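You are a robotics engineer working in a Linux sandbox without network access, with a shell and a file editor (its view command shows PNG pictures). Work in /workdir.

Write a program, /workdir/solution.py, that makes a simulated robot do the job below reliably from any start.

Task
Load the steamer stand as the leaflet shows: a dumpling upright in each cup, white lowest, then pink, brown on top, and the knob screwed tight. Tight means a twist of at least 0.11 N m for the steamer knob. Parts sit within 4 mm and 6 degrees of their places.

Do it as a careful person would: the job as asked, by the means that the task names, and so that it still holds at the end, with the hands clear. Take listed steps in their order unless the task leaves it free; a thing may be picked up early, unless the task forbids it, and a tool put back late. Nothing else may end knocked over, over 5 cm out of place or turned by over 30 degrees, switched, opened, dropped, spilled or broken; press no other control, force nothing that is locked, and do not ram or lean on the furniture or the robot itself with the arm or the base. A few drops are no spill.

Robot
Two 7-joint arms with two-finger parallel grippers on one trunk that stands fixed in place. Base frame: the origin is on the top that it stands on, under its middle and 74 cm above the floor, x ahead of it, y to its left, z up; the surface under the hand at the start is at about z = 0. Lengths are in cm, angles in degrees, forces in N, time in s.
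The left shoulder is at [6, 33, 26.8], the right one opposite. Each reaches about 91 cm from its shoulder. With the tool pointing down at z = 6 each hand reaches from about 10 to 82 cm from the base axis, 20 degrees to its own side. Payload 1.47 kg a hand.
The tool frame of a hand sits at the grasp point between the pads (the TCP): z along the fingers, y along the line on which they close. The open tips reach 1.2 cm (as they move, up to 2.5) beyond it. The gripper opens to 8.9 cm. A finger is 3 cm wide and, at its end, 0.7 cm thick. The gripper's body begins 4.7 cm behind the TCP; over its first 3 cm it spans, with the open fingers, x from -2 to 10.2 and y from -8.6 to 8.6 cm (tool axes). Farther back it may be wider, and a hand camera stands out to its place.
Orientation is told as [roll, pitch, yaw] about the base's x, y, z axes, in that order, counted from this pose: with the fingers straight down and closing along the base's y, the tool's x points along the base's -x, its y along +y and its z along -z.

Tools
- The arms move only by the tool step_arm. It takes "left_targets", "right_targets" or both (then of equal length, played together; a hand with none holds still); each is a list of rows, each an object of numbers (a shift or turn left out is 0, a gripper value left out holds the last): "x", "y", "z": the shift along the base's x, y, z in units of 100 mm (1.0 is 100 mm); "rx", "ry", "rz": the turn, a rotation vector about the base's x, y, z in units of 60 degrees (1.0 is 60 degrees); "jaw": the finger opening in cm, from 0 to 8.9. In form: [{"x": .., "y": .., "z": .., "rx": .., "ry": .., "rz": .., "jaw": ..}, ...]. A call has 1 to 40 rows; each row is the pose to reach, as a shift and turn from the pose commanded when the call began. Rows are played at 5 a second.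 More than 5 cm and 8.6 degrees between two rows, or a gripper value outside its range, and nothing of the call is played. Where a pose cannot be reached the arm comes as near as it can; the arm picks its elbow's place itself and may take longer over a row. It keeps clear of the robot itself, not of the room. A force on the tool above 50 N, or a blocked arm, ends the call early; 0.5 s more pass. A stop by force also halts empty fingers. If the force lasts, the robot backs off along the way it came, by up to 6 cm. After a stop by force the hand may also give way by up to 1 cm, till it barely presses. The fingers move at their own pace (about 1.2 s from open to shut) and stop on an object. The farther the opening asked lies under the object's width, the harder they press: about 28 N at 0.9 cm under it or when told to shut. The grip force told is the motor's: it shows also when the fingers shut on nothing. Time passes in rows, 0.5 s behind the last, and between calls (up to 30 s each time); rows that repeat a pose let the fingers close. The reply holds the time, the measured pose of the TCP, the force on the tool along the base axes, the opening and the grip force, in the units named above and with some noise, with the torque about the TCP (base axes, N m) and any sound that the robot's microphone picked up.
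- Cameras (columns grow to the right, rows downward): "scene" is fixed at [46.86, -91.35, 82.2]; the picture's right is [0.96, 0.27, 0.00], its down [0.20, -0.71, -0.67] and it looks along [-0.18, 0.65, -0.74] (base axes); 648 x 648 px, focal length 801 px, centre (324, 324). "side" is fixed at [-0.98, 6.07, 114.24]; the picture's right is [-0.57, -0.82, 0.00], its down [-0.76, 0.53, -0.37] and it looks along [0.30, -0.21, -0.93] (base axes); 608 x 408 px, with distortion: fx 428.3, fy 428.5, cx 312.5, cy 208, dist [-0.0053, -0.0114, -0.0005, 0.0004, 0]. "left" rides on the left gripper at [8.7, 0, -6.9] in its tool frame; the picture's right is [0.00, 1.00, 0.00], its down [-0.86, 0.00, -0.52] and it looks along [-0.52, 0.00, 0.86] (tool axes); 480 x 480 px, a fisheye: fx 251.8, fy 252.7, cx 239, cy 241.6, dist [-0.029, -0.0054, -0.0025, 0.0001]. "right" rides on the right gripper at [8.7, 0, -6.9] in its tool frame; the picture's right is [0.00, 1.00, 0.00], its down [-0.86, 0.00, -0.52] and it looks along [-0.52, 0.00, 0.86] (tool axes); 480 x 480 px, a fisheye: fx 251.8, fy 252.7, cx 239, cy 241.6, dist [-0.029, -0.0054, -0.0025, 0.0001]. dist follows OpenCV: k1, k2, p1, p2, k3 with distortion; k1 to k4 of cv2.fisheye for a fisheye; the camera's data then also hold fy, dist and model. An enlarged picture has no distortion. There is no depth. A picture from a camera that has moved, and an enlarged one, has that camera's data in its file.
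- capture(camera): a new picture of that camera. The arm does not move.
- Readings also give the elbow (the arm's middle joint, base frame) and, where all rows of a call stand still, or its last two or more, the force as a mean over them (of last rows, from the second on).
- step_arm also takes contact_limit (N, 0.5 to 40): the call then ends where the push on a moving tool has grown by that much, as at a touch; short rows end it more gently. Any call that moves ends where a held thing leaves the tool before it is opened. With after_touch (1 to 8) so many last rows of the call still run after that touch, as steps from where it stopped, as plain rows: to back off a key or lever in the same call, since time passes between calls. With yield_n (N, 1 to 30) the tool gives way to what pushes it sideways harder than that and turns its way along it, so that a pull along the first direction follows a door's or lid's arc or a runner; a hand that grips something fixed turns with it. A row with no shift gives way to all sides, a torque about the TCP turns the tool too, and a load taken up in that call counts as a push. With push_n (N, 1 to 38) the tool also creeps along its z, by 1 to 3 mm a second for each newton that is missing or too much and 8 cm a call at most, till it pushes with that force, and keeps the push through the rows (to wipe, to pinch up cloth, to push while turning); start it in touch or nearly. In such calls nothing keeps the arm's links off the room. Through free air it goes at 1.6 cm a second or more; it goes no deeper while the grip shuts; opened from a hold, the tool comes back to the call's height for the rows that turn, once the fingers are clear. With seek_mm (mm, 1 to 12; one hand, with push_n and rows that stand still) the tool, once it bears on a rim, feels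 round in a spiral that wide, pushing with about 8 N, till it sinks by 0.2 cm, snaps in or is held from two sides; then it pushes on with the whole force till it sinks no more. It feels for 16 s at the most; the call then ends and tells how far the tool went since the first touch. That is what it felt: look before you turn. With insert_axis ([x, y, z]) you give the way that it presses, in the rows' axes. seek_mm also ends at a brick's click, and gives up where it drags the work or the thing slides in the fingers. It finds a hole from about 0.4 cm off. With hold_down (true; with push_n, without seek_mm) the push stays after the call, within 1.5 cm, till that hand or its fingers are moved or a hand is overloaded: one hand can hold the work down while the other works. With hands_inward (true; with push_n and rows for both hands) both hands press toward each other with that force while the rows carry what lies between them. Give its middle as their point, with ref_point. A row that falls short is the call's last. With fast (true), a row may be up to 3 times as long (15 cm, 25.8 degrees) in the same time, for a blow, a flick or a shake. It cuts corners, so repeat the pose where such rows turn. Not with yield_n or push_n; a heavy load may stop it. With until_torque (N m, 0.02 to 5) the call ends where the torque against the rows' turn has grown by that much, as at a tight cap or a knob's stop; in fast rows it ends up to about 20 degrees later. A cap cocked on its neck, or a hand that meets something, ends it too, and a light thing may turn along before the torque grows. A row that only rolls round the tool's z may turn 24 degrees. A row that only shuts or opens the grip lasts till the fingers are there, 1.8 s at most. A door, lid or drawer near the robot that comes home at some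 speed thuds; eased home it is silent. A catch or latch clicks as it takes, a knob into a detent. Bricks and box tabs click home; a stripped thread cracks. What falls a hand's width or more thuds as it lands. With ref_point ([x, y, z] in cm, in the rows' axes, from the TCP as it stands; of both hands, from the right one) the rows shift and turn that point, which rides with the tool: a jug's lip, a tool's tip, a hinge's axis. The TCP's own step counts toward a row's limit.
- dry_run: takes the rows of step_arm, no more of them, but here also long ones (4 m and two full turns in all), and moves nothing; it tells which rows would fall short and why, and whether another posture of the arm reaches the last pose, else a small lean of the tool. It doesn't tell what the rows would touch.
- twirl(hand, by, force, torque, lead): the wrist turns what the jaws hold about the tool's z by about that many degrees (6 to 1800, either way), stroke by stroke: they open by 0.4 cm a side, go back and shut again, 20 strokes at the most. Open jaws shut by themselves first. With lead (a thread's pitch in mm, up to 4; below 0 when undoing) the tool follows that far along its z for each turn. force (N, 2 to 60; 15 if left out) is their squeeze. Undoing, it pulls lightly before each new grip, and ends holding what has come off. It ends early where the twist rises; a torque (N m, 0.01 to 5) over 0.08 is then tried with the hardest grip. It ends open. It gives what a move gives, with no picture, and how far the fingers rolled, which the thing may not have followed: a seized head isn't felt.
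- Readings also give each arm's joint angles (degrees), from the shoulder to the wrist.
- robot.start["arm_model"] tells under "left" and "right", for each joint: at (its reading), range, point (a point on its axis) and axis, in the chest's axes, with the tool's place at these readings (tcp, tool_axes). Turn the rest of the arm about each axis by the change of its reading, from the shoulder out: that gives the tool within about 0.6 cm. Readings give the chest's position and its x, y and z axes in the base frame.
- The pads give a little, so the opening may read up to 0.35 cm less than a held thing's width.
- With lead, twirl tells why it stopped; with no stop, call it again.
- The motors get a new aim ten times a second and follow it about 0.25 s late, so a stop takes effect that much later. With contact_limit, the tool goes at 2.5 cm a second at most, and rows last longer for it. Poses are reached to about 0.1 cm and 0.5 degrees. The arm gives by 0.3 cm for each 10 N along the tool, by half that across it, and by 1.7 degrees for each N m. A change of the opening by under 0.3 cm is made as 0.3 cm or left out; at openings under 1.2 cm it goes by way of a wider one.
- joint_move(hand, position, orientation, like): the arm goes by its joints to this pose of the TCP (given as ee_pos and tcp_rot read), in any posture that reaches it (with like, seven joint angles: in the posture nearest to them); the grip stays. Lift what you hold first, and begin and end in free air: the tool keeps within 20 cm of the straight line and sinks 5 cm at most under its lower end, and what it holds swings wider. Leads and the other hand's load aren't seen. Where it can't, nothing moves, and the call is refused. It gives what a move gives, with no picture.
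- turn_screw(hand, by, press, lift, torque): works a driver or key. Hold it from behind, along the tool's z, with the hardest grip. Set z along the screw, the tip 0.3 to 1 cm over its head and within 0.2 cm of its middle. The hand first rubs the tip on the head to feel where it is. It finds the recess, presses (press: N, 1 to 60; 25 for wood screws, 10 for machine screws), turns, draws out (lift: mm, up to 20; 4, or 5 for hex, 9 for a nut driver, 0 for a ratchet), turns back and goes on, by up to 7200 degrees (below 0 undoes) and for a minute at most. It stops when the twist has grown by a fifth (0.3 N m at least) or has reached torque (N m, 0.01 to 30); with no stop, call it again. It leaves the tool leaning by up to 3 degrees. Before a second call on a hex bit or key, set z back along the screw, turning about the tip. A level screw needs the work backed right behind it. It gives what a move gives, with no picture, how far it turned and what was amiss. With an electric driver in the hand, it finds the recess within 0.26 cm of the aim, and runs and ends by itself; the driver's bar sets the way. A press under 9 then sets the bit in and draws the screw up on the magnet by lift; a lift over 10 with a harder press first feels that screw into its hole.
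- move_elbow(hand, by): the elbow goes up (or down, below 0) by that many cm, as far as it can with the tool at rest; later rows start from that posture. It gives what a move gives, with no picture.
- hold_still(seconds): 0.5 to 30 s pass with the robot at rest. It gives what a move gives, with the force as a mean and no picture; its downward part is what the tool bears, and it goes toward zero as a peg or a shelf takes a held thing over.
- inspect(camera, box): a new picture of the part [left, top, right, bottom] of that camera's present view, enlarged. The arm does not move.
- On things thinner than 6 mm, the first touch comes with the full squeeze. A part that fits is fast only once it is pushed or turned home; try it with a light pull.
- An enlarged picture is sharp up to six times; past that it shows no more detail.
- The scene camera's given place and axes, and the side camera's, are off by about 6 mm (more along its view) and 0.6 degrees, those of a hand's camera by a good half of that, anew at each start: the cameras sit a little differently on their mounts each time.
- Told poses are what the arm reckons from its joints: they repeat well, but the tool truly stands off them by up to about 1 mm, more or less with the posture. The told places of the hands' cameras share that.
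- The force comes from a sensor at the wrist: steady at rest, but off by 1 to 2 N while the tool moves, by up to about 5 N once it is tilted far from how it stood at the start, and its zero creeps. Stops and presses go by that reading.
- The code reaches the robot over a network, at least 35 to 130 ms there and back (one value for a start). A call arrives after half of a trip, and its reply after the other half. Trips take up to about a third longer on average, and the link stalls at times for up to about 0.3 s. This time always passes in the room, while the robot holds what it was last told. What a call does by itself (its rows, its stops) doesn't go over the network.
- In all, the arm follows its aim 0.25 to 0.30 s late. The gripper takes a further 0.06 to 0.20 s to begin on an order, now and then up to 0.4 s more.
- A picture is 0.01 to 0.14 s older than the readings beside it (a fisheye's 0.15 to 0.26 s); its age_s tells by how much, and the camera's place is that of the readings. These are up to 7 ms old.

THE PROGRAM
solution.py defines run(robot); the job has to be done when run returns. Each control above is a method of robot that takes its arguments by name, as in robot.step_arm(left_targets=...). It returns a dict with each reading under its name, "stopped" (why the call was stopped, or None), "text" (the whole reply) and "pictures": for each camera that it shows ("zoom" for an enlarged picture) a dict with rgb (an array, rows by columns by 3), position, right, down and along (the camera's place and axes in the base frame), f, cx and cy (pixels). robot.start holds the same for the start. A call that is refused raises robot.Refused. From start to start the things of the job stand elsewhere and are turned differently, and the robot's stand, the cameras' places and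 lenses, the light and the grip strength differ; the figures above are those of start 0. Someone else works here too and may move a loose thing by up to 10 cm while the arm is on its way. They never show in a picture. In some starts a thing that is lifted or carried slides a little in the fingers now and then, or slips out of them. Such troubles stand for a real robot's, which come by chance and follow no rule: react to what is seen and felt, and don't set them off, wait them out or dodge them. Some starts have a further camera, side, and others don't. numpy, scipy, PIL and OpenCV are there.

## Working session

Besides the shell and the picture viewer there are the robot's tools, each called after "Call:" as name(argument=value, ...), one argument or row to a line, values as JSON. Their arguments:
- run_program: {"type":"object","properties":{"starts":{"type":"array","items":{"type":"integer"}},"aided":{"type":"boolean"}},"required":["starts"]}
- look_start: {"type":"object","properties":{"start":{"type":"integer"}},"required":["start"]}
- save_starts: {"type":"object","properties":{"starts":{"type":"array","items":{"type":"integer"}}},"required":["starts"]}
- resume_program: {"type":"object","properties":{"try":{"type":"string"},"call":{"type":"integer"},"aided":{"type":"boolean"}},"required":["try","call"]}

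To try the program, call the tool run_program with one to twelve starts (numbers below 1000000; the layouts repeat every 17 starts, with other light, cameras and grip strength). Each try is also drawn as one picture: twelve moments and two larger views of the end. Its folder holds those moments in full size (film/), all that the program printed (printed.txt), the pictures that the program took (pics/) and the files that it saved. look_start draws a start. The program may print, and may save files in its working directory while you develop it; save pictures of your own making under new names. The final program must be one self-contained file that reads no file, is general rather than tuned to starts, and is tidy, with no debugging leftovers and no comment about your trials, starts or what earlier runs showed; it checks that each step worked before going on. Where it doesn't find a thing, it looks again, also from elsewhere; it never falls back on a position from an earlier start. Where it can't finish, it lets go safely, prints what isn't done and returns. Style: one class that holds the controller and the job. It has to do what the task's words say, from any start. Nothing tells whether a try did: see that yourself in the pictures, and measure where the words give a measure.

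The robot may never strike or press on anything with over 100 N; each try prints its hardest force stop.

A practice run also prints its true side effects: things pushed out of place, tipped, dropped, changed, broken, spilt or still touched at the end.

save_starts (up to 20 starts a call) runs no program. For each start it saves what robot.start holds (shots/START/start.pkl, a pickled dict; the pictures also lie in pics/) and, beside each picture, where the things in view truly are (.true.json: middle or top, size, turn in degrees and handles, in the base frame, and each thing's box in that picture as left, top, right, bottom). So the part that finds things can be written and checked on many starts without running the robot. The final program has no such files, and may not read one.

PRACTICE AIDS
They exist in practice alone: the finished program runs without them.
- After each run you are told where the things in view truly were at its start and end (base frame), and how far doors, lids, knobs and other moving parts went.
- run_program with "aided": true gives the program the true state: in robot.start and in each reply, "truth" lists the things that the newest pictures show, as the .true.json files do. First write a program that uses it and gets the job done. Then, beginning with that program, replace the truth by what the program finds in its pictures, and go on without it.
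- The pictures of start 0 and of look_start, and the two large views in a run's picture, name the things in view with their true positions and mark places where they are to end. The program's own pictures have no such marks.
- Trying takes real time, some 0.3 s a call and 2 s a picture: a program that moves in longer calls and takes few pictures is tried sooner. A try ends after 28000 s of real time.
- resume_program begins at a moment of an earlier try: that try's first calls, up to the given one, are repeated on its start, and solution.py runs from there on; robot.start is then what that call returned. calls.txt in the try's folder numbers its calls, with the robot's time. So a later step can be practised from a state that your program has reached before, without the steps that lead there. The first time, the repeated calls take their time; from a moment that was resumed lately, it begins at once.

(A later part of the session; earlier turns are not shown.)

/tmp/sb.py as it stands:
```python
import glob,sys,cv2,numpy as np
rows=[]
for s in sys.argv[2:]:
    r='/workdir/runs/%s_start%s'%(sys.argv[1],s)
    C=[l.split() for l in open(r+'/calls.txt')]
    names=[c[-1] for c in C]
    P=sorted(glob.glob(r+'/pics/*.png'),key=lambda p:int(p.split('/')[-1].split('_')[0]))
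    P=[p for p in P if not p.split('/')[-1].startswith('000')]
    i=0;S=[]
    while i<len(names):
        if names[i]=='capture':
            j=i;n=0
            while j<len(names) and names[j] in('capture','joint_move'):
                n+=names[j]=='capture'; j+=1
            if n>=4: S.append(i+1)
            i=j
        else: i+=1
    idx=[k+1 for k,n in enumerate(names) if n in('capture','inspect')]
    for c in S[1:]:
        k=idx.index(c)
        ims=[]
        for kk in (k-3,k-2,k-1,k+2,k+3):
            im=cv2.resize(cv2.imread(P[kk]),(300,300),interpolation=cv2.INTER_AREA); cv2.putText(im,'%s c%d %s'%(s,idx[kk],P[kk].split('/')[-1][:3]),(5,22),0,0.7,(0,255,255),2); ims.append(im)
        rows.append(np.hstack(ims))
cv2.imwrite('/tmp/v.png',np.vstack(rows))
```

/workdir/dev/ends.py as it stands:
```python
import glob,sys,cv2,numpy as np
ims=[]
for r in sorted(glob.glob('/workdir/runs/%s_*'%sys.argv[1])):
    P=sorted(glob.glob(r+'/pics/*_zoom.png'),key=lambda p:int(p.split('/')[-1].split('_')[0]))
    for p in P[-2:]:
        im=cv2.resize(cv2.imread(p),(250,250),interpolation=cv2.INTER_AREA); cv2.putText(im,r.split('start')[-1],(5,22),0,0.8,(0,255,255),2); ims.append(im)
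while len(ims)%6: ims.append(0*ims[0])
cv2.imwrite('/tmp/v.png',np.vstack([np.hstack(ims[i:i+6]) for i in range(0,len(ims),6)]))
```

Call:
run_program(
  starts=[78,79,81,84,88,89,90,91,92,93,94,97],
)

```text
start 78: the program ran to its end; ended at 968 s after 761 calls; force stops 0; side effects: none; picture: runs/062_start78/film.png
truly, at the start (base frame, cm): steamer stand middle [26.4, -17.4, 8.1], turned -91.0 degrees; steamer plate middle [24.1, 2.2, 2.3], turned 2.0 degrees; white dumpling middle [24.7, -31.7, 1.6], turned -5.0 degrees; white dumpling middle [41.9, -29.7, 1.6], turned 79.0 degrees; white dumpling middle [31.5, -34.8, 1.6], turned -2.0 degrees; white dumpling middle [20.4, -47.1, 1.6], turned 13.0 degrees; steamer plate middle [42.3, 11.3, 2.3], turned -92.0 degrees; pink dumpling middle [16.6, -34.6, 1.6], turned -127.0 degrees; pink dumpling middle [32.3, -28.2, 1.6], turned 56.0 degrees; pink dumpling middle [45.8, -39.1, 2.0], turned 33.0 degrees; pink dumpling middle [47.6, -22.5, 1.6], turned 29.0 degrees; steamer plate middle [45.5, -7.2, 2.3], turned -50.0 degrees; brown dumpling middle [30.1, -41.4, 2.0], turned -154.0 degrees; brown dumpling middle [39.6, -39.6, 2.0], turned -87.0 degrees; brown dumpling middle [14.3, -41.7, 1.6], turned -178.0 degrees; brown dumpling middle [62.6, -51.9, 1.6], turned 92.0 degrees
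truly, at the end (base frame, cm): steamer stand middle [26.8, -17.5, 8.1], turned -111.0 degrees; steamer plate middle [26.8, -17.5, 3.5], turned -34.0 degrees; white dumpling middle [30.8, -19.9, 3.1], turned 11.0 degrees; white dumpling middle [22.9, -15.0, 3.1], turned 158.0 degrees; white dumpling middle [29.4, -13.5, 3.1], turned 66.0 degrees; white dumpling middle [24.1, -21.3, 3.1], turned -30.0 degrees; steamer plate middle [26.8, -17.5, 12.7], turned -125.0 degrees; pink dumpling middle [22.8, -15.0, 7.7], turned -51.0 degrees; pink dumpling middle [29.2, -13.6, 7.7], turned 118.0 degrees; pink dumpling middle [30.7, -20.0, 7.7], turned 80.0 degrees; pink dumpling middle [24.1, -21.4, 7.7], turned -63.0 degrees; steamer plate middle [26.8, -17.5, 8.1], turned -34.0 degrees; brown dumpling middle [29.3, -13.6, 12.3], turned -74.0 degrees; brown dumpling middle [22.8, -14.8, 12.3], turned -140.0 degrees; brown dumpling middle [24.0, -21.3, 12.3], turned -121.0 degrees; brown dumpling middle [30.6, -20.2, 12.3], turned -133.0 degrees
The steamer stand is loaded, and its knob is tightened to 0.26 N m.

start 79: the program ran to its end; ended at 941 s after 739 calls; force stops 0; side effects: none; picture: runs/062_start79/film.png
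truly, at the start (base frame, cm): steamer stand middle [23.5, -29.2, 8.1], turned -177.0 degrees; steamer plate middle [19.5, -1.2, 2.3], turned 95.0 degrees; white dumpling middle [29.6, -49.0, 2.0], turned -71.0 degrees; white dumpling middle [21.4, -17.7, 1.6], turned -131.0 degrees; white dumpling middle [43.4, -50.8, 2.0], turned -95.0 degrees; white dumpling middle [41.3, -41.8, 1.6], turned -34.0 degrees; steamer plate middle [50.0, 0.9, 2.3], turned -79.0 degrees; pink dumpling middle [29.6, -55.0, 2.0], turned 32.0 degrees; pink dumpling middle [35.4, -32.9, 1.6], turned 96.0 degrees; pink dumpling middle [49.2, -41.9, 1.6], turned 12.0 degrees; pink dumpling middle [10.9, -41.5, 1.6], turned -134.0 degrees; steamer plate middle [42.8, -18.4, 2.3], turned -45.0 degrees; brown dumpling middle [55.1, -57.4, 1.6], turned 76.0 degrees; brown dumpling middle [54.0, -68.7, 1.6], turned -115.0 degrees; brown dumpling middle [7.5, -52.0, 1.6], turned 157.0 degrees; brown dumpling middle [16.9, -59.2, 1.6], turned -141.0 degrees
truly, at the end (base frame, cm): steamer stand middle [23.3, -28.7, 8.1], turned 179.0 degrees; steamer plate middle [23.3, -28.8, 8.1], turned 57.0 degrees; white dumpling middle [20.9, -32.6, 3.1], turned -13.0 degrees; white dumpling middle [19.4, -26.2, 3.1], turned -148.0 degrees; white dumpling middle [25.9, -24.8, 3.1], turned -165.0 degrees; white dumpling middle [27.2, -31.2, 3.1], turned -49.0 degrees; steamer plate middle [23.3, -28.8, 12.7], turned -32.0 degrees; pink dumpling middle [19.3, -26.4, 7.7], turned 139.0 degrees; pink dumpling middle [27.2, -31.2, 7.7], turned 85.0 degrees; pink dumpling middle [20.8, -32.6, 7.7], turned 28.0 degrees; steamer plate middle [23.3, -28.7, 3.5], turned 57.0 degrees; brown dumpling middle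 [20.7, -32.6, 12.3], turned 177.0 degrees; brown dumpling middle [27.2, -31.3, 12.3], turned 171.0 degrees; brown dumpling middle [25.7, -24.8, 12.3], turned -113.0 degrees; brown dumpling middle [19.3, -26.4, 12.3], turned -65.0 degrees; steamer knob middle [23.3, -28.7, 16.3], turned 163.0 degrees
The steamer stand is loaded, and its knob is tightened to 0.24 N m.

start 81: the program ran to its end; ended at 910 s after 744 calls; force stops 0; side effects: none; picture: runs/062_start81/film.png
truly, at the start (base frame, cm): steamer stand middle [19.0, -6.0, 8.1], turned -18.0 degrees; steamer plate middle [23.3, 12.6, 2.3], turned -91.0 degrees; white dumpling middle [44.5, -17.9, 1.6], turned -96.0 degrees; white dumpling middle [50.4, -17.0, 1.6], turned 149.0 degrees; white dumpling middle [17.3, -45.6, 1.6], turned -175.0 degrees; white dumpling middle [39.7, -55.2, 1.6], turned 126.0 degrees; steamer plate middle [51.3, 16.6, 2.3], turned -86.0 degrees; pink dumpling middle [33.4, -55.8, 1.6], turned -4.0 degrees; pink dumpling middle [26.5, -18.0, 1.6], turned 40.0 degrees; pink dumpling middle [62.2, -43.5, 1.6], turned 80.0 degrees; pink dumpling middle [24.5, -40.8, 2.0], turned 168.0 degrees; steamer plate middle [45.5, -2.2, 2.3], turned -50.0 degrees; brown dumpling middle [43.5, -24.0, 1.6], turned -19.0 degrees; brown dumpling middle [44.3, -37.7, 2.0], turned -67.0 degrees; brown dumpling middle [30.6, -43.9, 2.0], turned 88.0 degrees; brown dumpling middle [23.6, -25.5, 1.6], turned -111.0 degrees
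truly, at the end (base frame, cm): steamer stand middle [18.9, -6.0, 8.1], turned -19.0 degrees; steamer plate middle [18.9, -6.0, 3.5], turned -62.0 degrees; white dumpling middle [16.7, -1.9, 3.1], turned -75.0 degrees; white dumpling middle [14.8, -8.2, 3.1], turned -126.0 degrees; white dumpling middle [20.9, -10.1, 3.1], turned -115.0 degrees; white dumpling middle [23.1, -3.9, 3.1], turned 97.0 degrees; steamer plate middle [18.9, -6.0, 12.7], turned 28.0 degrees; pink dumpling middle [14.7, -8.1, 7.7], turned 32.0 degrees; pink dumpling middle [23.0, -3.8, 7.7], turned 45.0 degrees; pink dumpling middle [21.1, -10.2, 7.7], turned 176.0 degrees; pink dumpling middle [16.7, -1.9, 7.7], turned -68.0 degrees; steamer plate middle [18.9, -6.0, 8.1], turned -62.0 degrees; brown dumpling middle [14.9, -8.2, 12.3], turned 5.0 degrees; brown dumpling middle [23.0, -3.8, 12.3], turned 29.0 degrees; brown dumpling middle [21.2, -10.2, 12.3], turned 174.0 degrees; brown dumpling middle [16.7, -1.8, 12.3], turned -49.0 degrees
The steamer stand is loaded, and its knob is tightened to 0.29 N m.

start 84: the program ran to its end; ended at 939 s after 740 calls; force stops 0; side effects: none; picture: runs/062_start84/film.png
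truly, at the start (base frame, cm): steamer stand middle [27.5, -36.4, 8.1], turned -88.0 degrees; steamer plate middle [11.4, -16.6, 2.3], turned 10.0 degrees; white dumpling middle [16.4, -31.6, 1.6], turned 34.0 degrees; white dumpling middle [48.5, -61.9, 2.0], turned -59.0 degrees; white dumpling middle [9.0, -61.4, 1.6], turned -89.0 degrees; white dumpling middle [33.1, -62.7, 2.0], turned 177.0 degrees; steamer plate middle [43.6, -2.3, 2.3], turned -82.0 degrees; pink dumpling middle [17.9, -64.3, 1.6], turned 112.0 degrees; pink dumpling middle [30.4, -55.9, 2.0], turned 164.0 degrees; pink dumpling middle [36.1, -47.2, 1.6], turned -125.0 degrees; pink dumpling middle [31.5, -75.8, 1.6], turned -3.0 degrees; steamer plate middle [45.5, -22.2, 2.3], turned -50.0 degrees; brown dumpling middle [16.0, -45.3, 1.6], turned 177.0 degrees; brown dumpling middle [66.3, -59.8, 1.6], turned 46.0 degrees; brown dumpling middle [9.8, -44.3, 1.6], turned -141.0 degrees; brown dumpling middle [60.1, -69.4, 1.6], turned -63.0 degrees
truly, at the end (base frame, cm): steamer stand middle [26.8, -36.8, 8.1], turned -96.0 degrees; steamer plate middle [26.8, -36.8, 8.1], turned -69.0 degrees; white dumpling middle [28.4, -41.1, 3.1], turned 41.0 degrees; white dumpling middle [22.5, -38.3, 3.1], turned -47.0 degrees; white dumpling middle [31.2, -35.2, 3.1], turned -136.0 degrees; steamer plate middle [26.9, -36.7, 12.7], turned -69.0 degrees; pink dumpling middle [25.0, -32.5, 7.7], turned 176.0 degrees; pink dumpling middle [31.2, -35.2, 7.7], turned -149.0 degrees; pink dumpling middle [28.6, -41.1, 7.7], turned -119.0 degrees; pink dumpling middle [22.4, -38.5, 7.7], turned -179.0 degrees; steamer plate middle [26.8, -36.8, 3.5], turned -159.0 degrees; brown dumpling middle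 [31.5, -35.0, 12.3], turned -106.0 degrees; brown dumpling middle [22.4, -38.2, 12.3], turned 112.0 degrees; brown dumpling middle [25.3, -32.3, 12.3], turned -90.0 degrees; brown dumpling middle [28.5, -41.0, 12.3], turned 70.0 degrees; steamer knob middle [26.8, -36.8, 16.3], turned 158.0 degrees
The steamer stand is loaded, and its knob is tightened to 0.25 N m.

start 88: the program ran to its end; ended at 983 s after 770 calls; force stops 0; side effects: none; picture: runs/062_start88/film.png
truly, at the start (base frame, cm): steamer stand middle [17.6, -17.1, 8.1], turned -37.0 degrees; steamer plate middle [21.3, 7.2, 2.3], turned 93.0 degrees; white dumpling middle [25.7, -31.4, 1.6], turned 140.0 degrees; white dumpling middle [46.3, -29.9, 1.6], turned -114.0 degrees; white dumpling middle [32.7, -59.0, 2.0], turned -65.0 degrees; white dumpling middle [15.5, -33.3, 1.6], turned 136.0 degrees; steamer plate middle [45.8, 6.9, 2.3], turned -99.0 degrees; pink dumpling middle [57.1, -56.7, 1.6], turned -52.0 degrees; pink dumpling middle [16.3, -42.7, 1.6], turned 58.0 degrees; pink dumpling middle [36.9, -65.4, 1.6], turned -114.0 degrees; pink dumpling middle [32.2, -35.4, 1.6], turned 41.0 degrees; steamer plate middle [42.8, -13.1, 2.3], turned -55.0 degrees; brown dumpling middle [13.5, -50.4, 1.6], turned 64.0 degrees; brown dumpling middle [41.1, -58.1, 2.0], turned 38.0 degrees; brown dumpling middle [39.7, -31.2, 1.6], turned 25.0 degrees; brown dumpling middle [17.9, -60.8, 1.6], turned 160.0 degrees
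truly, at the end (base frame, cm): steamer stand middle [17.7, -16.4, 8.1], turned -50.0 degrees; steamer plate middle [17.8, -16.4, 3.5], turned 91.0 degrees; white dumpling middle [22.4, -16.4, 3.1], turned 160.0 degrees; white dumpling middle [13.0, -16.6, 3.1], turned -52.0 degrees; white dumpling middle [17.8, -20.9, 3.1], turned -155.0 degrees; white dumpling middle [17.6, -11.6, 3.1], turned 149.0 degrees; steamer plate middle [17.7, -16.4, 12.7], turned 2.0 degrees; pink dumpling middle [17.9, -20.9, 7.7], turned -165.0 degrees; pink dumpling middle [17.6, -11.6, 7.7], turned 140.0 degrees; pink dumpling middle [13.2, -16.6, 7.7], turned -110.0 degrees; pink dumpling middle [22.4, -16.3, 7.7], turned 83.0 degrees; steamer plate middle [17.7, -16.3, 8.1], turned -88.0 degrees; brown dumpling middle [17.7, -21.1, 12.3], turned 133.0 degrees; brown dumpling middle [17.7, -11.7, 12.3], turned 33.0 degrees; brown dumpling middle [12.9, -16.6, 12.3], turned 75.0 degrees; brown dumpling middle [22.4, -16.3, 12.3], turned 163.0 degrees
The steamer stand is loaded, and its knob is tightened to 0.28 N m.

start 89: the program ran to its end; ended at 1020 s after 796 calls; force stops 0; side effects: none; picture: runs/062_start89/film.png
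truly, at the start (base frame, cm): steamer stand middle [14.7, -15.1, 8.1], turned 65.0 degrees; steamer plate middle [16.9, 4.0, 2.3], turned -7.0 degrees; white dumpling middle [16.8, -37.4, 1.6], turned 137.0 degrees; white dumpling middle [8.0, -63.5, 1.6], turned 72.0 degrees; white dumpling middle [52.5, -58.1, 1.6], turned -82.0 degrees; white dumpling middle [32.6, -27.0, 1.6], turned 12.0 degrees; steamer plate middle [52.1, 8.3, 2.3], turned -89.0 degrees; pink dumpling middle [54.0, -65.5, 1.6], turned -81.0 degrees; pink dumpling middle [23.4, -27.8, 1.6], turned -59.0 degrees; pink dumpling middle [39.5, -31.4, 1.6], turned -73.0 degrees; pink dumpling middle [28.2, -20.0, 1.6], turned 9.0 degrees; steamer plate middle [43.7, -12.2, 2.3], turned -55.0 degrees; brown dumpling middle [58.6, -54.5, 1.6], turned 94.0 degrees; brown dumpling middle [41.4, -49.6, 2.0], turned -160.0 degrees; brown dumpling middle [30.9, -65.6, 1.6], turned 34.0 degrees; brown dumpling middle [39.5, -56.8, 2.0], turned 86.0 degrees
truly, at the end (base frame, cm): steamer stand middle [14.8, -15.0, 8.1], turned 54.0 degrees; steamer plate middle [14.8, -15.0, 3.5], turned -71.0 degrees; white dumpling middle [13.3, -10.5, 3.1], turned -140.0 degrees; white dumpling middle [10.4, -16.5, 3.1], turned 14.0 degrees; white dumpling middle [16.5, -19.3, 3.1], turned 112.0 degrees; white dumpling middle [19.2, -13.4, 3.1], turned 89.0 degrees; steamer plate middle [14.8, -15.0, 12.7], turned 20.0 degrees; pink dumpling middle [16.5, -19.5, 7.7], turned -170.0 degrees; pink dumpling middle [13.3, -10.6, 7.7], turned -22.0 degrees; pink dumpling middle [10.5, -16.8, 7.7], turned 56.0 degrees; pink dumpling middle [19.2, -13.5, 7.7], turned 35.0 degrees; steamer plate middle [14.8, -15.0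, 8.1], turned -71.0 degrees; brown dumpling middle [19.1, -13.4, 12.3], turned -161.0 degrees; brown dumpling middle [13.1, -10.6, 12.3], turned -65.0 degrees; brown dumpling middle [16.2, -19.4, 12.3], turned 4.0 degrees; brown dumpling middle [10.4, -16.9, 12.3], turned -158.0 degrees
The steamer stand is loaded, and its knob is tightened to 0.23 N m.

start 90: the program ran to its end; ended at 946 s after 771 calls; force stops 0; side effects: none; picture: runs/062_start90/film.png
truly, at the start (base frame, cm): steamer stand middle [14.3, -14.3, 8.1], turned -95.0 degrees; steamer plate middle [21.0, 10.1, 2.3], turned -69.0 degrees; white dumpling middle [16.6, -44.6, 1.6], turned -122.0 degrees; white dumpling middle [46.5, -26.8, 1.6], turned 49.0 degrees; white dumpling middle [37.9, -22.1, 1.6], turned -176.0 degrees; white dumpling middle [38.2, -43.0, 2.0], turned 131.0 degrees; steamer plate middle [45.8, 15.7, 2.3], turned -79.0 degrees; pink dumpling middle [38.4, -56.8, 1.6], turned -126.0 degrees; pink dumpling middle [19.7, -26.7, 1.6], turned -91.0 degrees; pink dumpling middle [39.7, -36.5, 2.0], turned -14.0 degrees; pink dumpling middle [29.7, -19.5, 1.6], turned 129.0 degrees; steamer plate middle [44.1, -3.7, 2.3], turned -43.0 degrees; brown dumpling middle [30.8, -37.0, 2.0], turned -135.0 degrees; brown dumpling middle [29.8, -56.0, 1.6], turned -161.0 degrees; brown dumpling middle [27.7, -25.5, 1.6], turned -93.0 degrees; brown dumpling middle [55.2, -43.0, 1.6], turned 42.0 degrees
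truly, at the end (base frame, cm): steamer stand middle [14.3, -14.0, 8.1], turned -102.0 degrees; steamer plate middle [14.4, -14.0, 3.5], turned -68.0 degrees; white dumpling middle [12.6, -9.6, 3.1], turned -19.0 degrees; white dumpling middle [10.0, -15.8, 3.1], turned 126.0 degrees; white dumpling middle [18.7, -12.1, 3.1], turned -141.0 degrees; white dumpling middle [16.3, -18.3, 3.1], turned 128.0 degrees; steamer plate middle [14.4, -14.1, 12.7], turned 112.0 degrees; pink dumpling middle [18.7, -12.3, 7.7], turned -163.0 degrees; pink dumpling middle [12.6, -9.6, 7.7], turned -21.0 degrees; pink dumpling middle [16.2, -18.4, 7.7], turned -86.0 degrees; pink dumpling middle [10.1, -15.8, 7.7], turned 171.0 degrees; steamer plate middle [14.4, -14.0, 8.1], turned 22.0 degrees; brown dumpling middle [16.3, -18.2, 12.3], turned -135.0 degrees; brown dumpling middle [18.6, -12.4, 12.3], turned 160.0 degrees; brown dumpling middle [10.0, -16.0, 12.3], turned -43.0 degrees; brown dumpling middle [12.6, -9.7, 12.3], turned 115.0 degrees
The steamer stand is loaded, and its knob is tightened to 0.23 N m.

start 91: the program ran to its end; ended at 942 s after 748 calls; force stops 0; side effects: none; picture: runs/062_start91/film.png
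truly, at the start (base frame, cm): steamer stand middle [21.1, -15.1, 8.1], turned -140.0 degrees; steamer plate middle [22.9, 15.3, 2.3], turned -76.0 degrees; white dumpling middle [12.1, -41.9, 1.6], turned 85.0 degrees; white dumpling middle [48.8, -30.0, 1.6], turned 132.0 degrees; white dumpling middle [37.0, -20.1, 1.6], turned 162.0 degrees; white dumpling middle [32.6, -38.7, 2.0], turned -119.0 degrees; steamer plate middle [50.3, 16.6, 2.3], turned -83.0 degrees; pink dumpling middle [38.9, -38.8, 2.0], turned -173.0 degrees; pink dumpling middle [25.0, -41.1, 2.0], turned -166.0 degrees; pink dumpling middle [40.5, -27.5, 1.6], turned -32.0 degrees; pink dumpling middle [55.5, -52.8, 1.6], turned 128.0 degrees; steamer plate middle [42.1, -4.4, 2.3], turned 6.0 degrees; brown dumpling middle [8.1, -16.6, 1.6], turned 77.0 degrees; brown dumpling middle [39.9, -56.2, 1.6], turned -173.0 degrees; brown dumpling middle [61.8, -46.2, 1.6], turned 85.0 degrees; brown dumpling middle [44.6, -50.9, 2.0], turned 163.0 degrees
truly, at the end (base frame, cm): steamer stand middle [21.0, -15.0, 8.1], turned -143.0 degrees; steamer plate middle [21.0, -15.0, 8.1], turned -4.0 degrees; white dumpling middle [16.5, -14.6, 3.1], turned -130.0 degrees; white dumpling middle [20.7, -19.7, 3.1], turned -143.0 degrees; white dumpling middle [25.7, -15.3, 3.1], turned -179.0 degrees; white dumpling middle [21.5, -10.3, 3.1], turned -107.0 degrees; steamer plate middle [21.0, -15.0, 12.7], turned 176.0 degrees; pink dumpling middle [20.6, -19.6, 7.7], turned -178.0 degrees; pink dumpling middle [16.3, -14.6, 7.7], turned -74.0 degrees; pink dumpling middle [21.3, -10.2, 7.7], turned 19.0 degrees; pink dumpling middle [25.6, -15.3, 7.7], turned 123.0 degrees; steamer plate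 middle [21.0, -15.0, 3.5], turned -4.0 degrees; brown dumpling middle [20.6, -19.7, 12.3], turned 3.0 degrees; brown dumpling middle [21.3, -10.4, 12.3], turned 179.0 degrees; brown dumpling middle [16.3, -14.6, 12.3], turned 18.0 degrees; brown dumpling middle [25.6, -15.3, 12.3], turned 158.0 degrees
The steamer stand is loaded, and its knob is tightened to 0.27 N m.

start 92: the program ran to its end; ended at 1409 s after 1086 calls; force stops 0; side effects: none; picture: runs/062_start92/film.png
truly, at the start (base frame, cm): steamer stand middle [21.6, -29.6, 8.1], turned 129.0 degrees; steamer plate middle [22.0, -8.8, 2.3], turned -7.0 degrees; white dumpling middle [7.1, -50.1, 1.6], turned -145.0 degrees; white dumpling middle [48.4, -65.9, 2.0], turned 61.0 degrees; white dumpling middle [35.0, -38.3, 1.6], turned -150.0 degrees; white dumpling middle [39.0, -75.4, 1.6], turned -54.0 degrees; steamer plate middle [49.5, -2.8, 2.3], turned -81.0 degrees; pink dumpling middle [34.8, -44.9, 1.6], turned 67.0 degrees; pink dumpling middle [52.5, -60.0, 1.6], turned -69.0 degrees; pink dumpling middle [46.8, -38.9, 1.6], turned -89.0 degrees; pink dumpling middle [13.8, -63.4, 1.6], turned 35.0 degrees; steamer plate middle [44.7, -22.9, 2.3], turned -54.0 degrees; brown dumpling middle [11.7, -72.1, 1.6], turned -121.0 degrees; brown dumpling middle [48.2, -54.2, 2.0], turned 23.0 degrees; brown dumpling middle [43.0, -53.8, 2.0], turned -99.0 degrees; brown dumpling middle [56.2, -67.5, 1.6], turned -9.0 degrees
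truly, at the end (base frame, cm): steamer stand middle [23.0, -28.7, 8.1], turned 125.0 degrees; steamer plate middle [23.0, -28.7, 3.5], turned -32.0 degrees; white dumpling middle [27.2, -31.2, 3.1], turned -123.0 degrees; white dumpling middle [19.2, -26.4, 3.1], turned 33.0 degrees; white dumpling middle [25.5, -24.9, 3.1], turned -91.0 degrees; white dumpling middle [20.5, -32.6, 3.1], turned 172.0 degrees; steamer plate middle [23.1, -28.7, 12.7], turned -32.0 degrees; pink dumpling middle [25.4, -24.8, 7.7], turned 101.0 degrees; pink dumpling middle [27.0, -31.1, 7.7], turned 52.0 degrees; pink dumpling middle [19.1, -26.3, 7.7], turned 51.0 degrees; pink dumpling middle [20.7, -32.5, 7.7], turned 55.0 degrees; steamer plate middle [23.0, -28.7, 8.1], turned -31.0 degrees; brown dumpling middle [20.7, -32.6, 12.3], turned 68.0 degrees; brown dumpling middle [19.3, -26.1, 12.3], turned 123.0 degrees; brown dumpling middle [25.6, -24.7, 12.3], turned -102.0 degrees; brown dumpling middle [26.9, -31.1, 12.3], turned 122.0 degrees
Setback: the right arm was stopped: stopped (right hand): the held thing left the tool; the commanded pose is now the measured one.
Setback: a white dumpling does not stand in its cup.
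Setback: the pink dumpling is not where it was.
Setback: the right arm was stopped: stopped (right hand): the held thing left the tool; the commanded pose is now the measured one.
The steamer stand is loaded, and its knob is tightened to 0.25 N m.

start 93: the program ran to its end; ended at 986 s after 767 calls; force stops 0; side effects: none; picture: runs/062_start93/film.png
truly, at the start (base frame, cm): steamer stand middle [29.1, -31.2, 8.1], turned -89.0 degrees; steamer plate middle [15.4, -12.7, 2.3], turned 179.0 degrees; white dumpling middle [27.6, -43.8, 1.6], turned -121.0 degrees; white dumpling middle [42.3, -37.3, 1.6], turned -171.0 degrees; white dumpling middle [48.1, -61.5, 2.0], turned 103.0 degrees; white dumpling middle [9.8, -60.6, 1.6], turned 60.0 degrees; steamer plate middle [48.8, -3.2, 2.3], turned -77.0 degrees; pink dumpling middle [48.6, -55.3, 2.0], turned 98.0 degrees; pink dumpling middle [27.4, -76.7, 1.6], turned 108.0 degrees; pink dumpling middle [19.1, -46.1, 1.6], turned 6.0 degrees; pink dumpling middle [7.7, -50.3, 1.6], turned -73.0 degrees; steamer plate middle [45.5, -22.2, 2.3], turned -50.0 degrees; brown dumpling middle [28.7, -62.4, 2.0], turned 165.0 degrees; brown dumpling middle [56.0, -62.0, 1.6], turned 57.0 degrees; brown dumpling middle [34.6, -59.0, 2.0], turned -22.0 degrees; brown dumpling middle [48.6, -37.5, 1.6], turned -111.0 degrees
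truly, at the end (base frame, cm): steamer stand middle [28.6, -31.6, 8.1], turned -100.0 degrees; steamer plate middle [28.6, -31.6, 8.1], turned 126.0 degrees; white dumpling middle [31.2, -35.2, 3.1], turned -73.0 degrees; white dumpling middle [32.3, -28.7, 3.1], turned -146.0 degrees; white dumpling middle [24.8, -34.3, 3.1], turned -133.0 degrees; white dumpling middle [25.8, -27.8, 3.1], turned -155.0 degrees; steamer plate middle [28.6, -31.6, 12.7], turned -54.0 degrees; pink dumpling middle [25.8, -27.9, 7.7], turned -131.0 degrees; pink dumpling middle [24.8, -34.3, 7.7], turned -42.0 degrees; pink dumpling middle [31.3, -35.4, 7.7], turned 37.0 degrees; steamer plate middle [28.6, -31.5, 3.5], turned -144.0 degrees; brown dumpling middle [24.8, -34.3, 12.3], turned -180.0 degrees; brown dumpling middle [31.3, -35.3, 12.3], turned 101.0 degrees; brown dumpling middle [25.7, -27.8, 12.3], turned -11.0 degrees; brown dumpling middle [32.4, -28.7, 12.3], turned -56.0 degrees; steamer knob middle [28.6, -31.6, 16.3], turned 160.0 degrees
The steamer stand is loaded, and its knob is tightened to 0.24 N m.

start 94: the program ran to its end; ended at 984 s after 755 calls; force stops 0; side effects: none; picture: runs/062_start94/film.png
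truly, at the start (base frame, cm): steamer stand middle [23.6, -27.2, 8.1], turned -63.0 degrees; steamer plate middle [17.3, -6.3, 2.3], turned 87.0 degrees; white dumpling middle [44.9, -60.9, 2.0], turned -32.0 degrees; white dumpling middle [40.7, -70.8, 2.0], turned -102.0 degrees; white dumpling middle [31.0, -46.3, 1.6], turned -5.0 degrees; white dumpling middle [42.1, -38.2, 1.6], turned -44.0 degrees; steamer plate middle [47.7, -3.5, 2.3], turned -70.0 degrees; pink dumpling middle [10.4, -42.1, 1.6], turned -33.0 degrees; pink dumpling middle [49.7, -41.6, 1.6], turned 153.0 degrees; pink dumpling middle [58.3, -63.7, 1.6], turned 179.0 degrees; pink dumpling middle [26.0, -70.2, 2.0], turned 139.0 degrees; steamer plate middle [45.5, -22.2, 2.3], turned -50.0 degrees; brown dumpling middle [31.6, -40.7, 1.6], turned 179.0 degrees; brown dumpling middle [32.5, -58.9, 2.0], turned 115.0 degrees; brown dumpling middle [38.4, -62.1, 2.0], turned 128.0 degrees; brown dumpling middle [34.2, -75.9, 1.6], turned 163.0 degrees
truly, at the end (base frame, cm): steamer stand middle [23.7, -26.9, 8.1], turned -71.0 degrees; steamer plate middle [23.7, -26.9, 3.5], turned 158.0 degrees; white dumpling middle [28.1, -28.6, 3.1], turned 2.0 degrees; white dumpling middle [25.4, -22.6, 3.1], turned -88.0 degrees; white dumpling middle [19.3, -25.2, 3.1], turned 151.0 degrees; white dumpling middle [22.0, -31.2, 3.1], turned -64.0 degrees; steamer plate middle [23.6, -27.0, 12.7], turned -21.0 degrees; pink dumpling middle [28.1, -28.7, 7.7], turned 38.0 degrees; pink dumpling middle [25.3, -22.7, 7.7], turned -124.0 degrees; pink dumpling middle [21.9, -31.3, 7.7], turned -96.0 degrees; pink dumpling middle [19.2, -25.3, 7.7], turned 54.0 degrees; steamer plate middle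 [23.6, -27.0, 8.1], turned -111.0 degrees; brown dumpling middle [25.2, -22.7, 12.3], turned -128.0 degrees; brown dumpling middle [19.2, -25.3, 12.3], turned 165.0 degrees; brown dumpling middle [21.9, -31.3, 12.3], turned 139.0 degrees; brown dumpling middle [27.9, -28.7, 12.3], turned 86.0 degrees
The steamer stand is loaded, and its knob is tightened to 0.31 N m.

start 97: the program ran to its end; ended at 1024 s after 785 calls; force stops 0; side effects: none; picture: runs/062_start97/film.png
truly, at the start (base frame, cm): steamer stand middle [19.0, -27.1, 8.1], turned -93.0 degrees; steamer plate middle [21.1, -6.8, 2.3], turned -119.0 degrees; white dumpling middle [24.3, -56.4, 2.0], turned 155.0 degrees; white dumpling middle [3.5, -56.0, 1.6], turned -110.0 degrees; white dumpling middle [31.3, -75.5, 1.6], turned -95.0 degrees; white dumpling middle [22.7, -38.0, 1.6], turned -25.0 degrees; steamer plate middle [44.4, -3.2, 2.3], turned -97.0 degrees; pink dumpling middle [56.8, -62.0, 1.6], turned -172.0 degrees; pink dumpling middle [44.2, -45.0, 1.6], turned -60.0 degrees; pink dumpling middle [19.9, -48.2, 1.6], turned 5.0 degrees; pink dumpling middle [27.1, -69.7, 2.0], turned -41.0 degrees; steamer plate middle [45.5, -22.2, 2.3], turned -50.0 degrees; brown dumpling middle [29.9, -44.3, 1.6], turned 42.0 degrees; brown dumpling middle [40.5, -68.5, 2.0], turned -27.0 degrees; brown dumpling middle [33.5, -62.0, 2.0], turned -102.0 degrees; brown dumpling middle [40.3, -62.2, 2.0], turned 60.0 degrees
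truly, at the end (base frame, cm): steamer stand middle [21.6, -25.6, 8.1], turned -99.0 degrees; steamer plate middle [21.6, -25.6, 3.5], turned -111.0 degrees; white dumpling middle [17.2, -24.0, 3.1], turned -35.0 degrees; white dumpling middle [20.0, -30.0, 3.1], turned -63.0 degrees; white dumpling middle [26.2, -27.1, 3.1], turned -157.0 degrees; white dumpling middle [23.2, -21.2, 3.1], turned 50.0 degrees; steamer plate middle [21.7, -25.6, 12.7], turned -111.0 degrees; pink dumpling middle [20.0, -29.9, 7.7], turned -93.0 degrees; pink dumpling middle [23.1, -21.2, 7.7], turned -22.0 degrees; pink dumpling middle [26.0, -27.1, 7.7], turned 81.0 degrees; pink dumpling middle [17.1, -23.9, 7.7], turned -53.0 degrees; steamer plate middle [21.7, -25.6, 8.1], turned -109.0 degrees; brown dumpling middle [23.6, -21.2, 12.3], turned 121.0 degrees; brown dumpling middle [26.0, -27.1, 12.3], turned -75.0 degrees; brown dumpling middle [17.2, -23.8, 12.3], turned -11.0 degrees; brown dumpling middle [19.9, -29.9, 12.3], turned 112.0 degrees
The steamer stand is loaded, and its knob is tightened to 0.28 N m.
```

```bash
cd /workdir && cmp solution.py dev/final_v4.py && echo same && wc -l solution.py && python dev/ends.py 062 && cp /tmp/v.png /tmp/ends062.png && python /tmp/sb.py 062 92 && cp /tmp/v.png /tmp/sb92.png; ls
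```

```text
same
1954 solution.py
dev
pics
runs
shots
solution.py
src
src_old
start0
```

View /tmp/ends062.png

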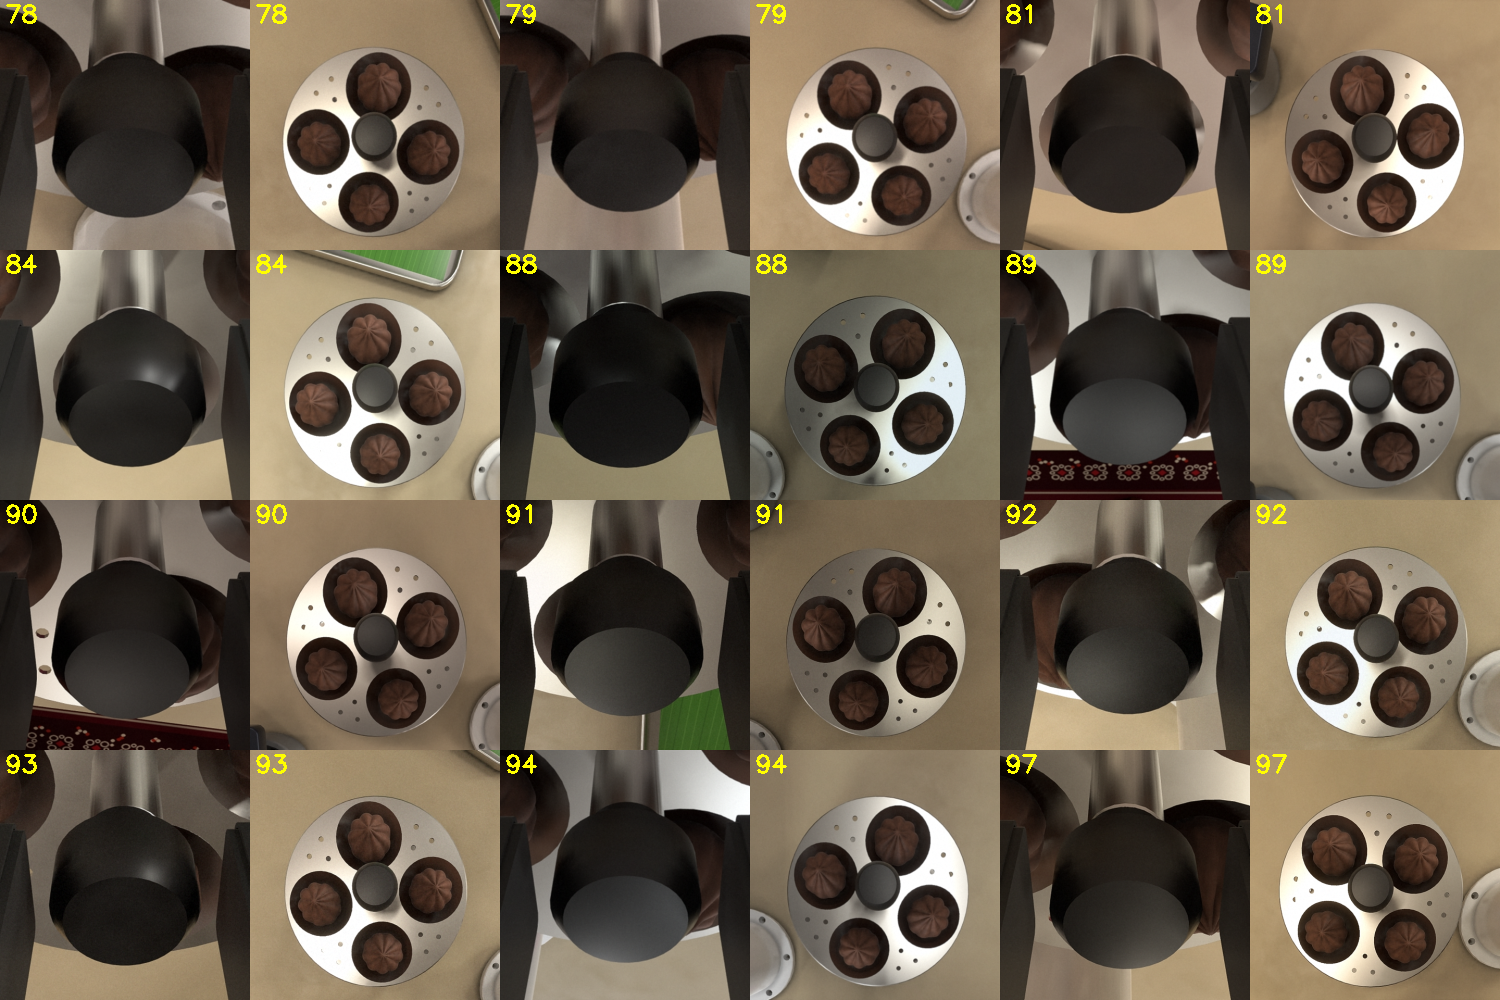

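View /tmp/sb92.png

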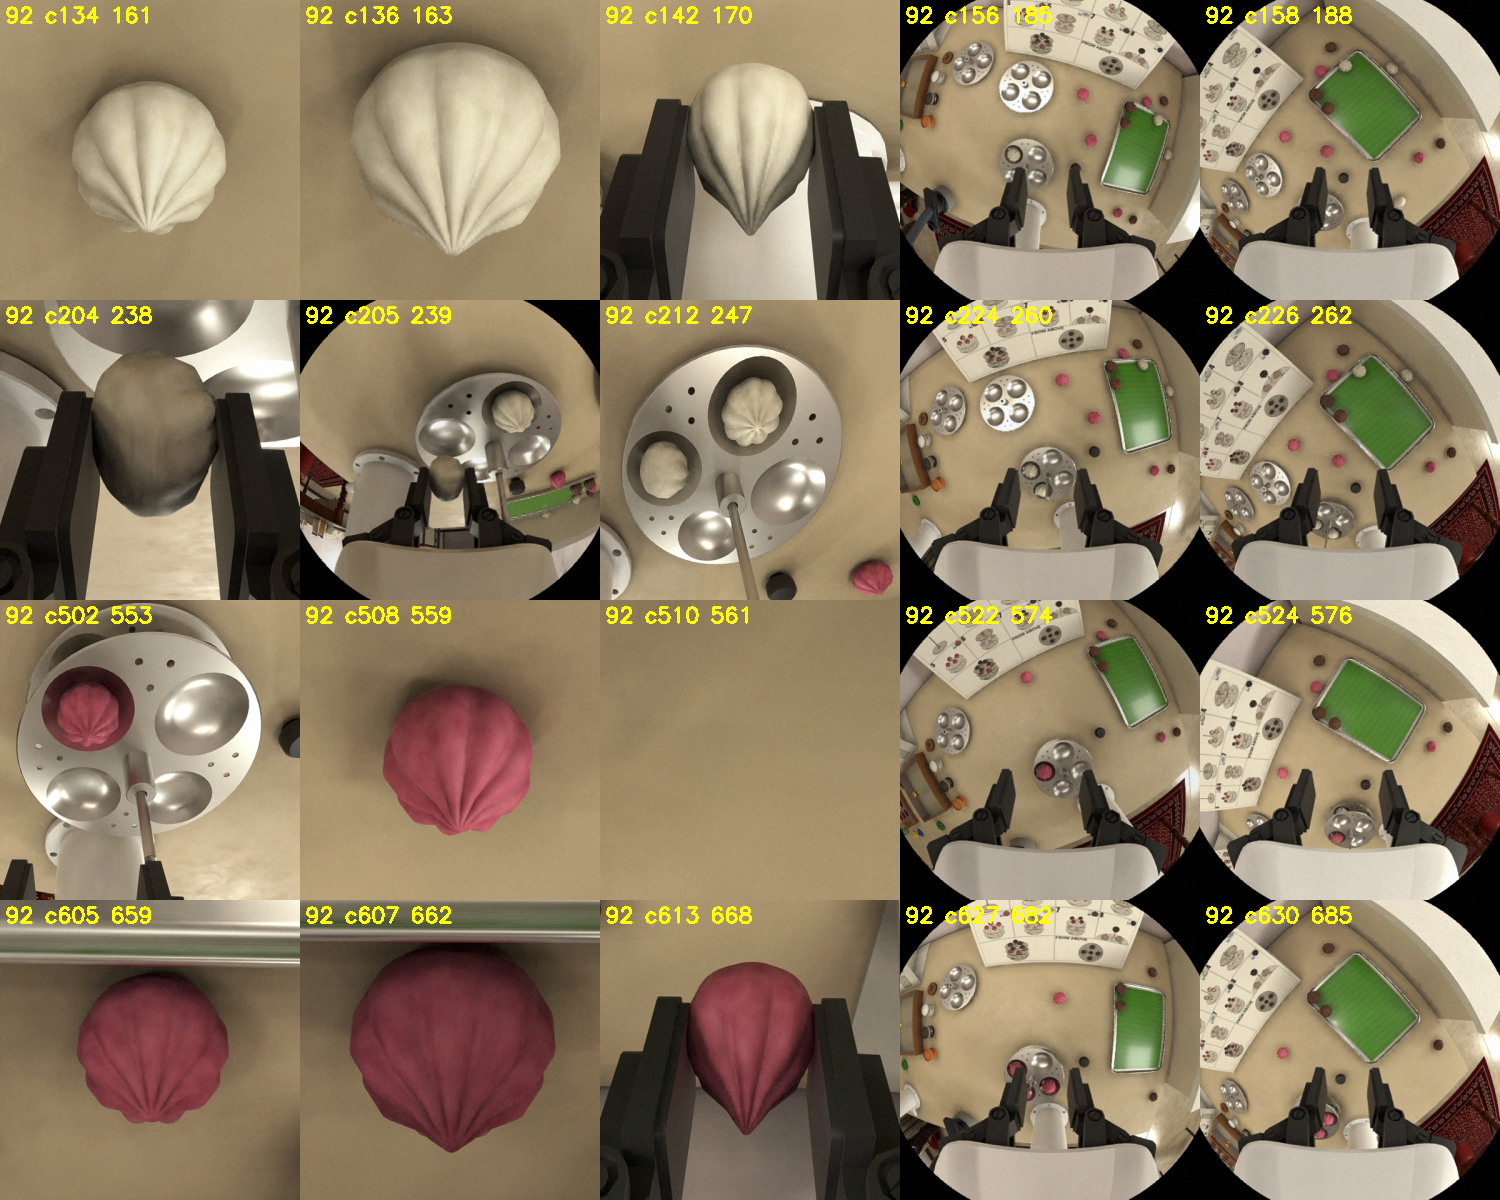

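```bash
cd /workdir && python -m py_compile solution.py && echo compiles; grep -nE "open\(|imwrite|imread|pickle|truth|\.save\(|np\.load|debug|dbg|TODO|start [0-9]+|trial" solution.py | head; grep -nE "^class |^def |^import |^from " solution.py; ls runs | tail -3; for d in $(ls -d runs/*062*/* 2>/dev/null); do [ -f $d/printed.txt ] && { echo "== $d"; tail -n 3 $d/printed.txt; }; done; rm -rf __pycache__
```

```text
compiles
6:import cv2
7:import numpy as np
8:from scipy.optimize import least_squares
9:from scipy.spatial.transform import Rotation
108:def unit(v):
113:def turn(axis, degrees):
125:def spun(vector):
130:def heading(v):
134:def tilt_of(rot):
138:def apart(a, b):
143:def upright(kind, place):
147:def named(thing):
151:def middle(thing):
155:def toppled(thing):
159:def propped(thing):
165:def underside(kind, rot):
173:def resting(kind, spot, rot):
178:def spot_under(thing):
182:def pivots(pivot, *turns):
187:def leaning(azimuth, tilt):
192:def wrap(angle, period=360.0):
196:def ring(radius, angles, z=0.0):
201:def balls(first, last, r_first, r_last, count):
205:def outside(side, above):
210:def crowding(gap, plenty):
215:def fingertip(opening):
220:def hand_balls(opening):
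233:def grid(xs, ys, pitch, z=0.0):
238:def circles(*rows):
244:def lines(*rows):
273:def outline(kind, foot, rot, eye, count=48):
295:def body_balls(kind, foot, rot):
308:def project(view, points):
320:def in_picture(view, points):
328:def sample(image, pixels):
335:def tones(rgb):
339:def edge_field(tone):
349:def halved(view):
355:def edge_normals(view, points, tangents):
361:def across(field, pixels, normals):
367:def agreement(view, points, tangents):
372:def near_agreement(view, points, tangents):
378:def marked(view, kind, foot, rot):
391:def nearest_edges(view, points, tangents, reach):
408:def match(field, points, tangents):
418:def roundness(field):
423:def peaks(score, apart, least):
430:def tone_at(view, points):
436:def likeness(tone, palette):
442:class Setback(Exception):
446:class Steamer:
1953:def run(robot):
062_start93
062_start94
062_start97
```

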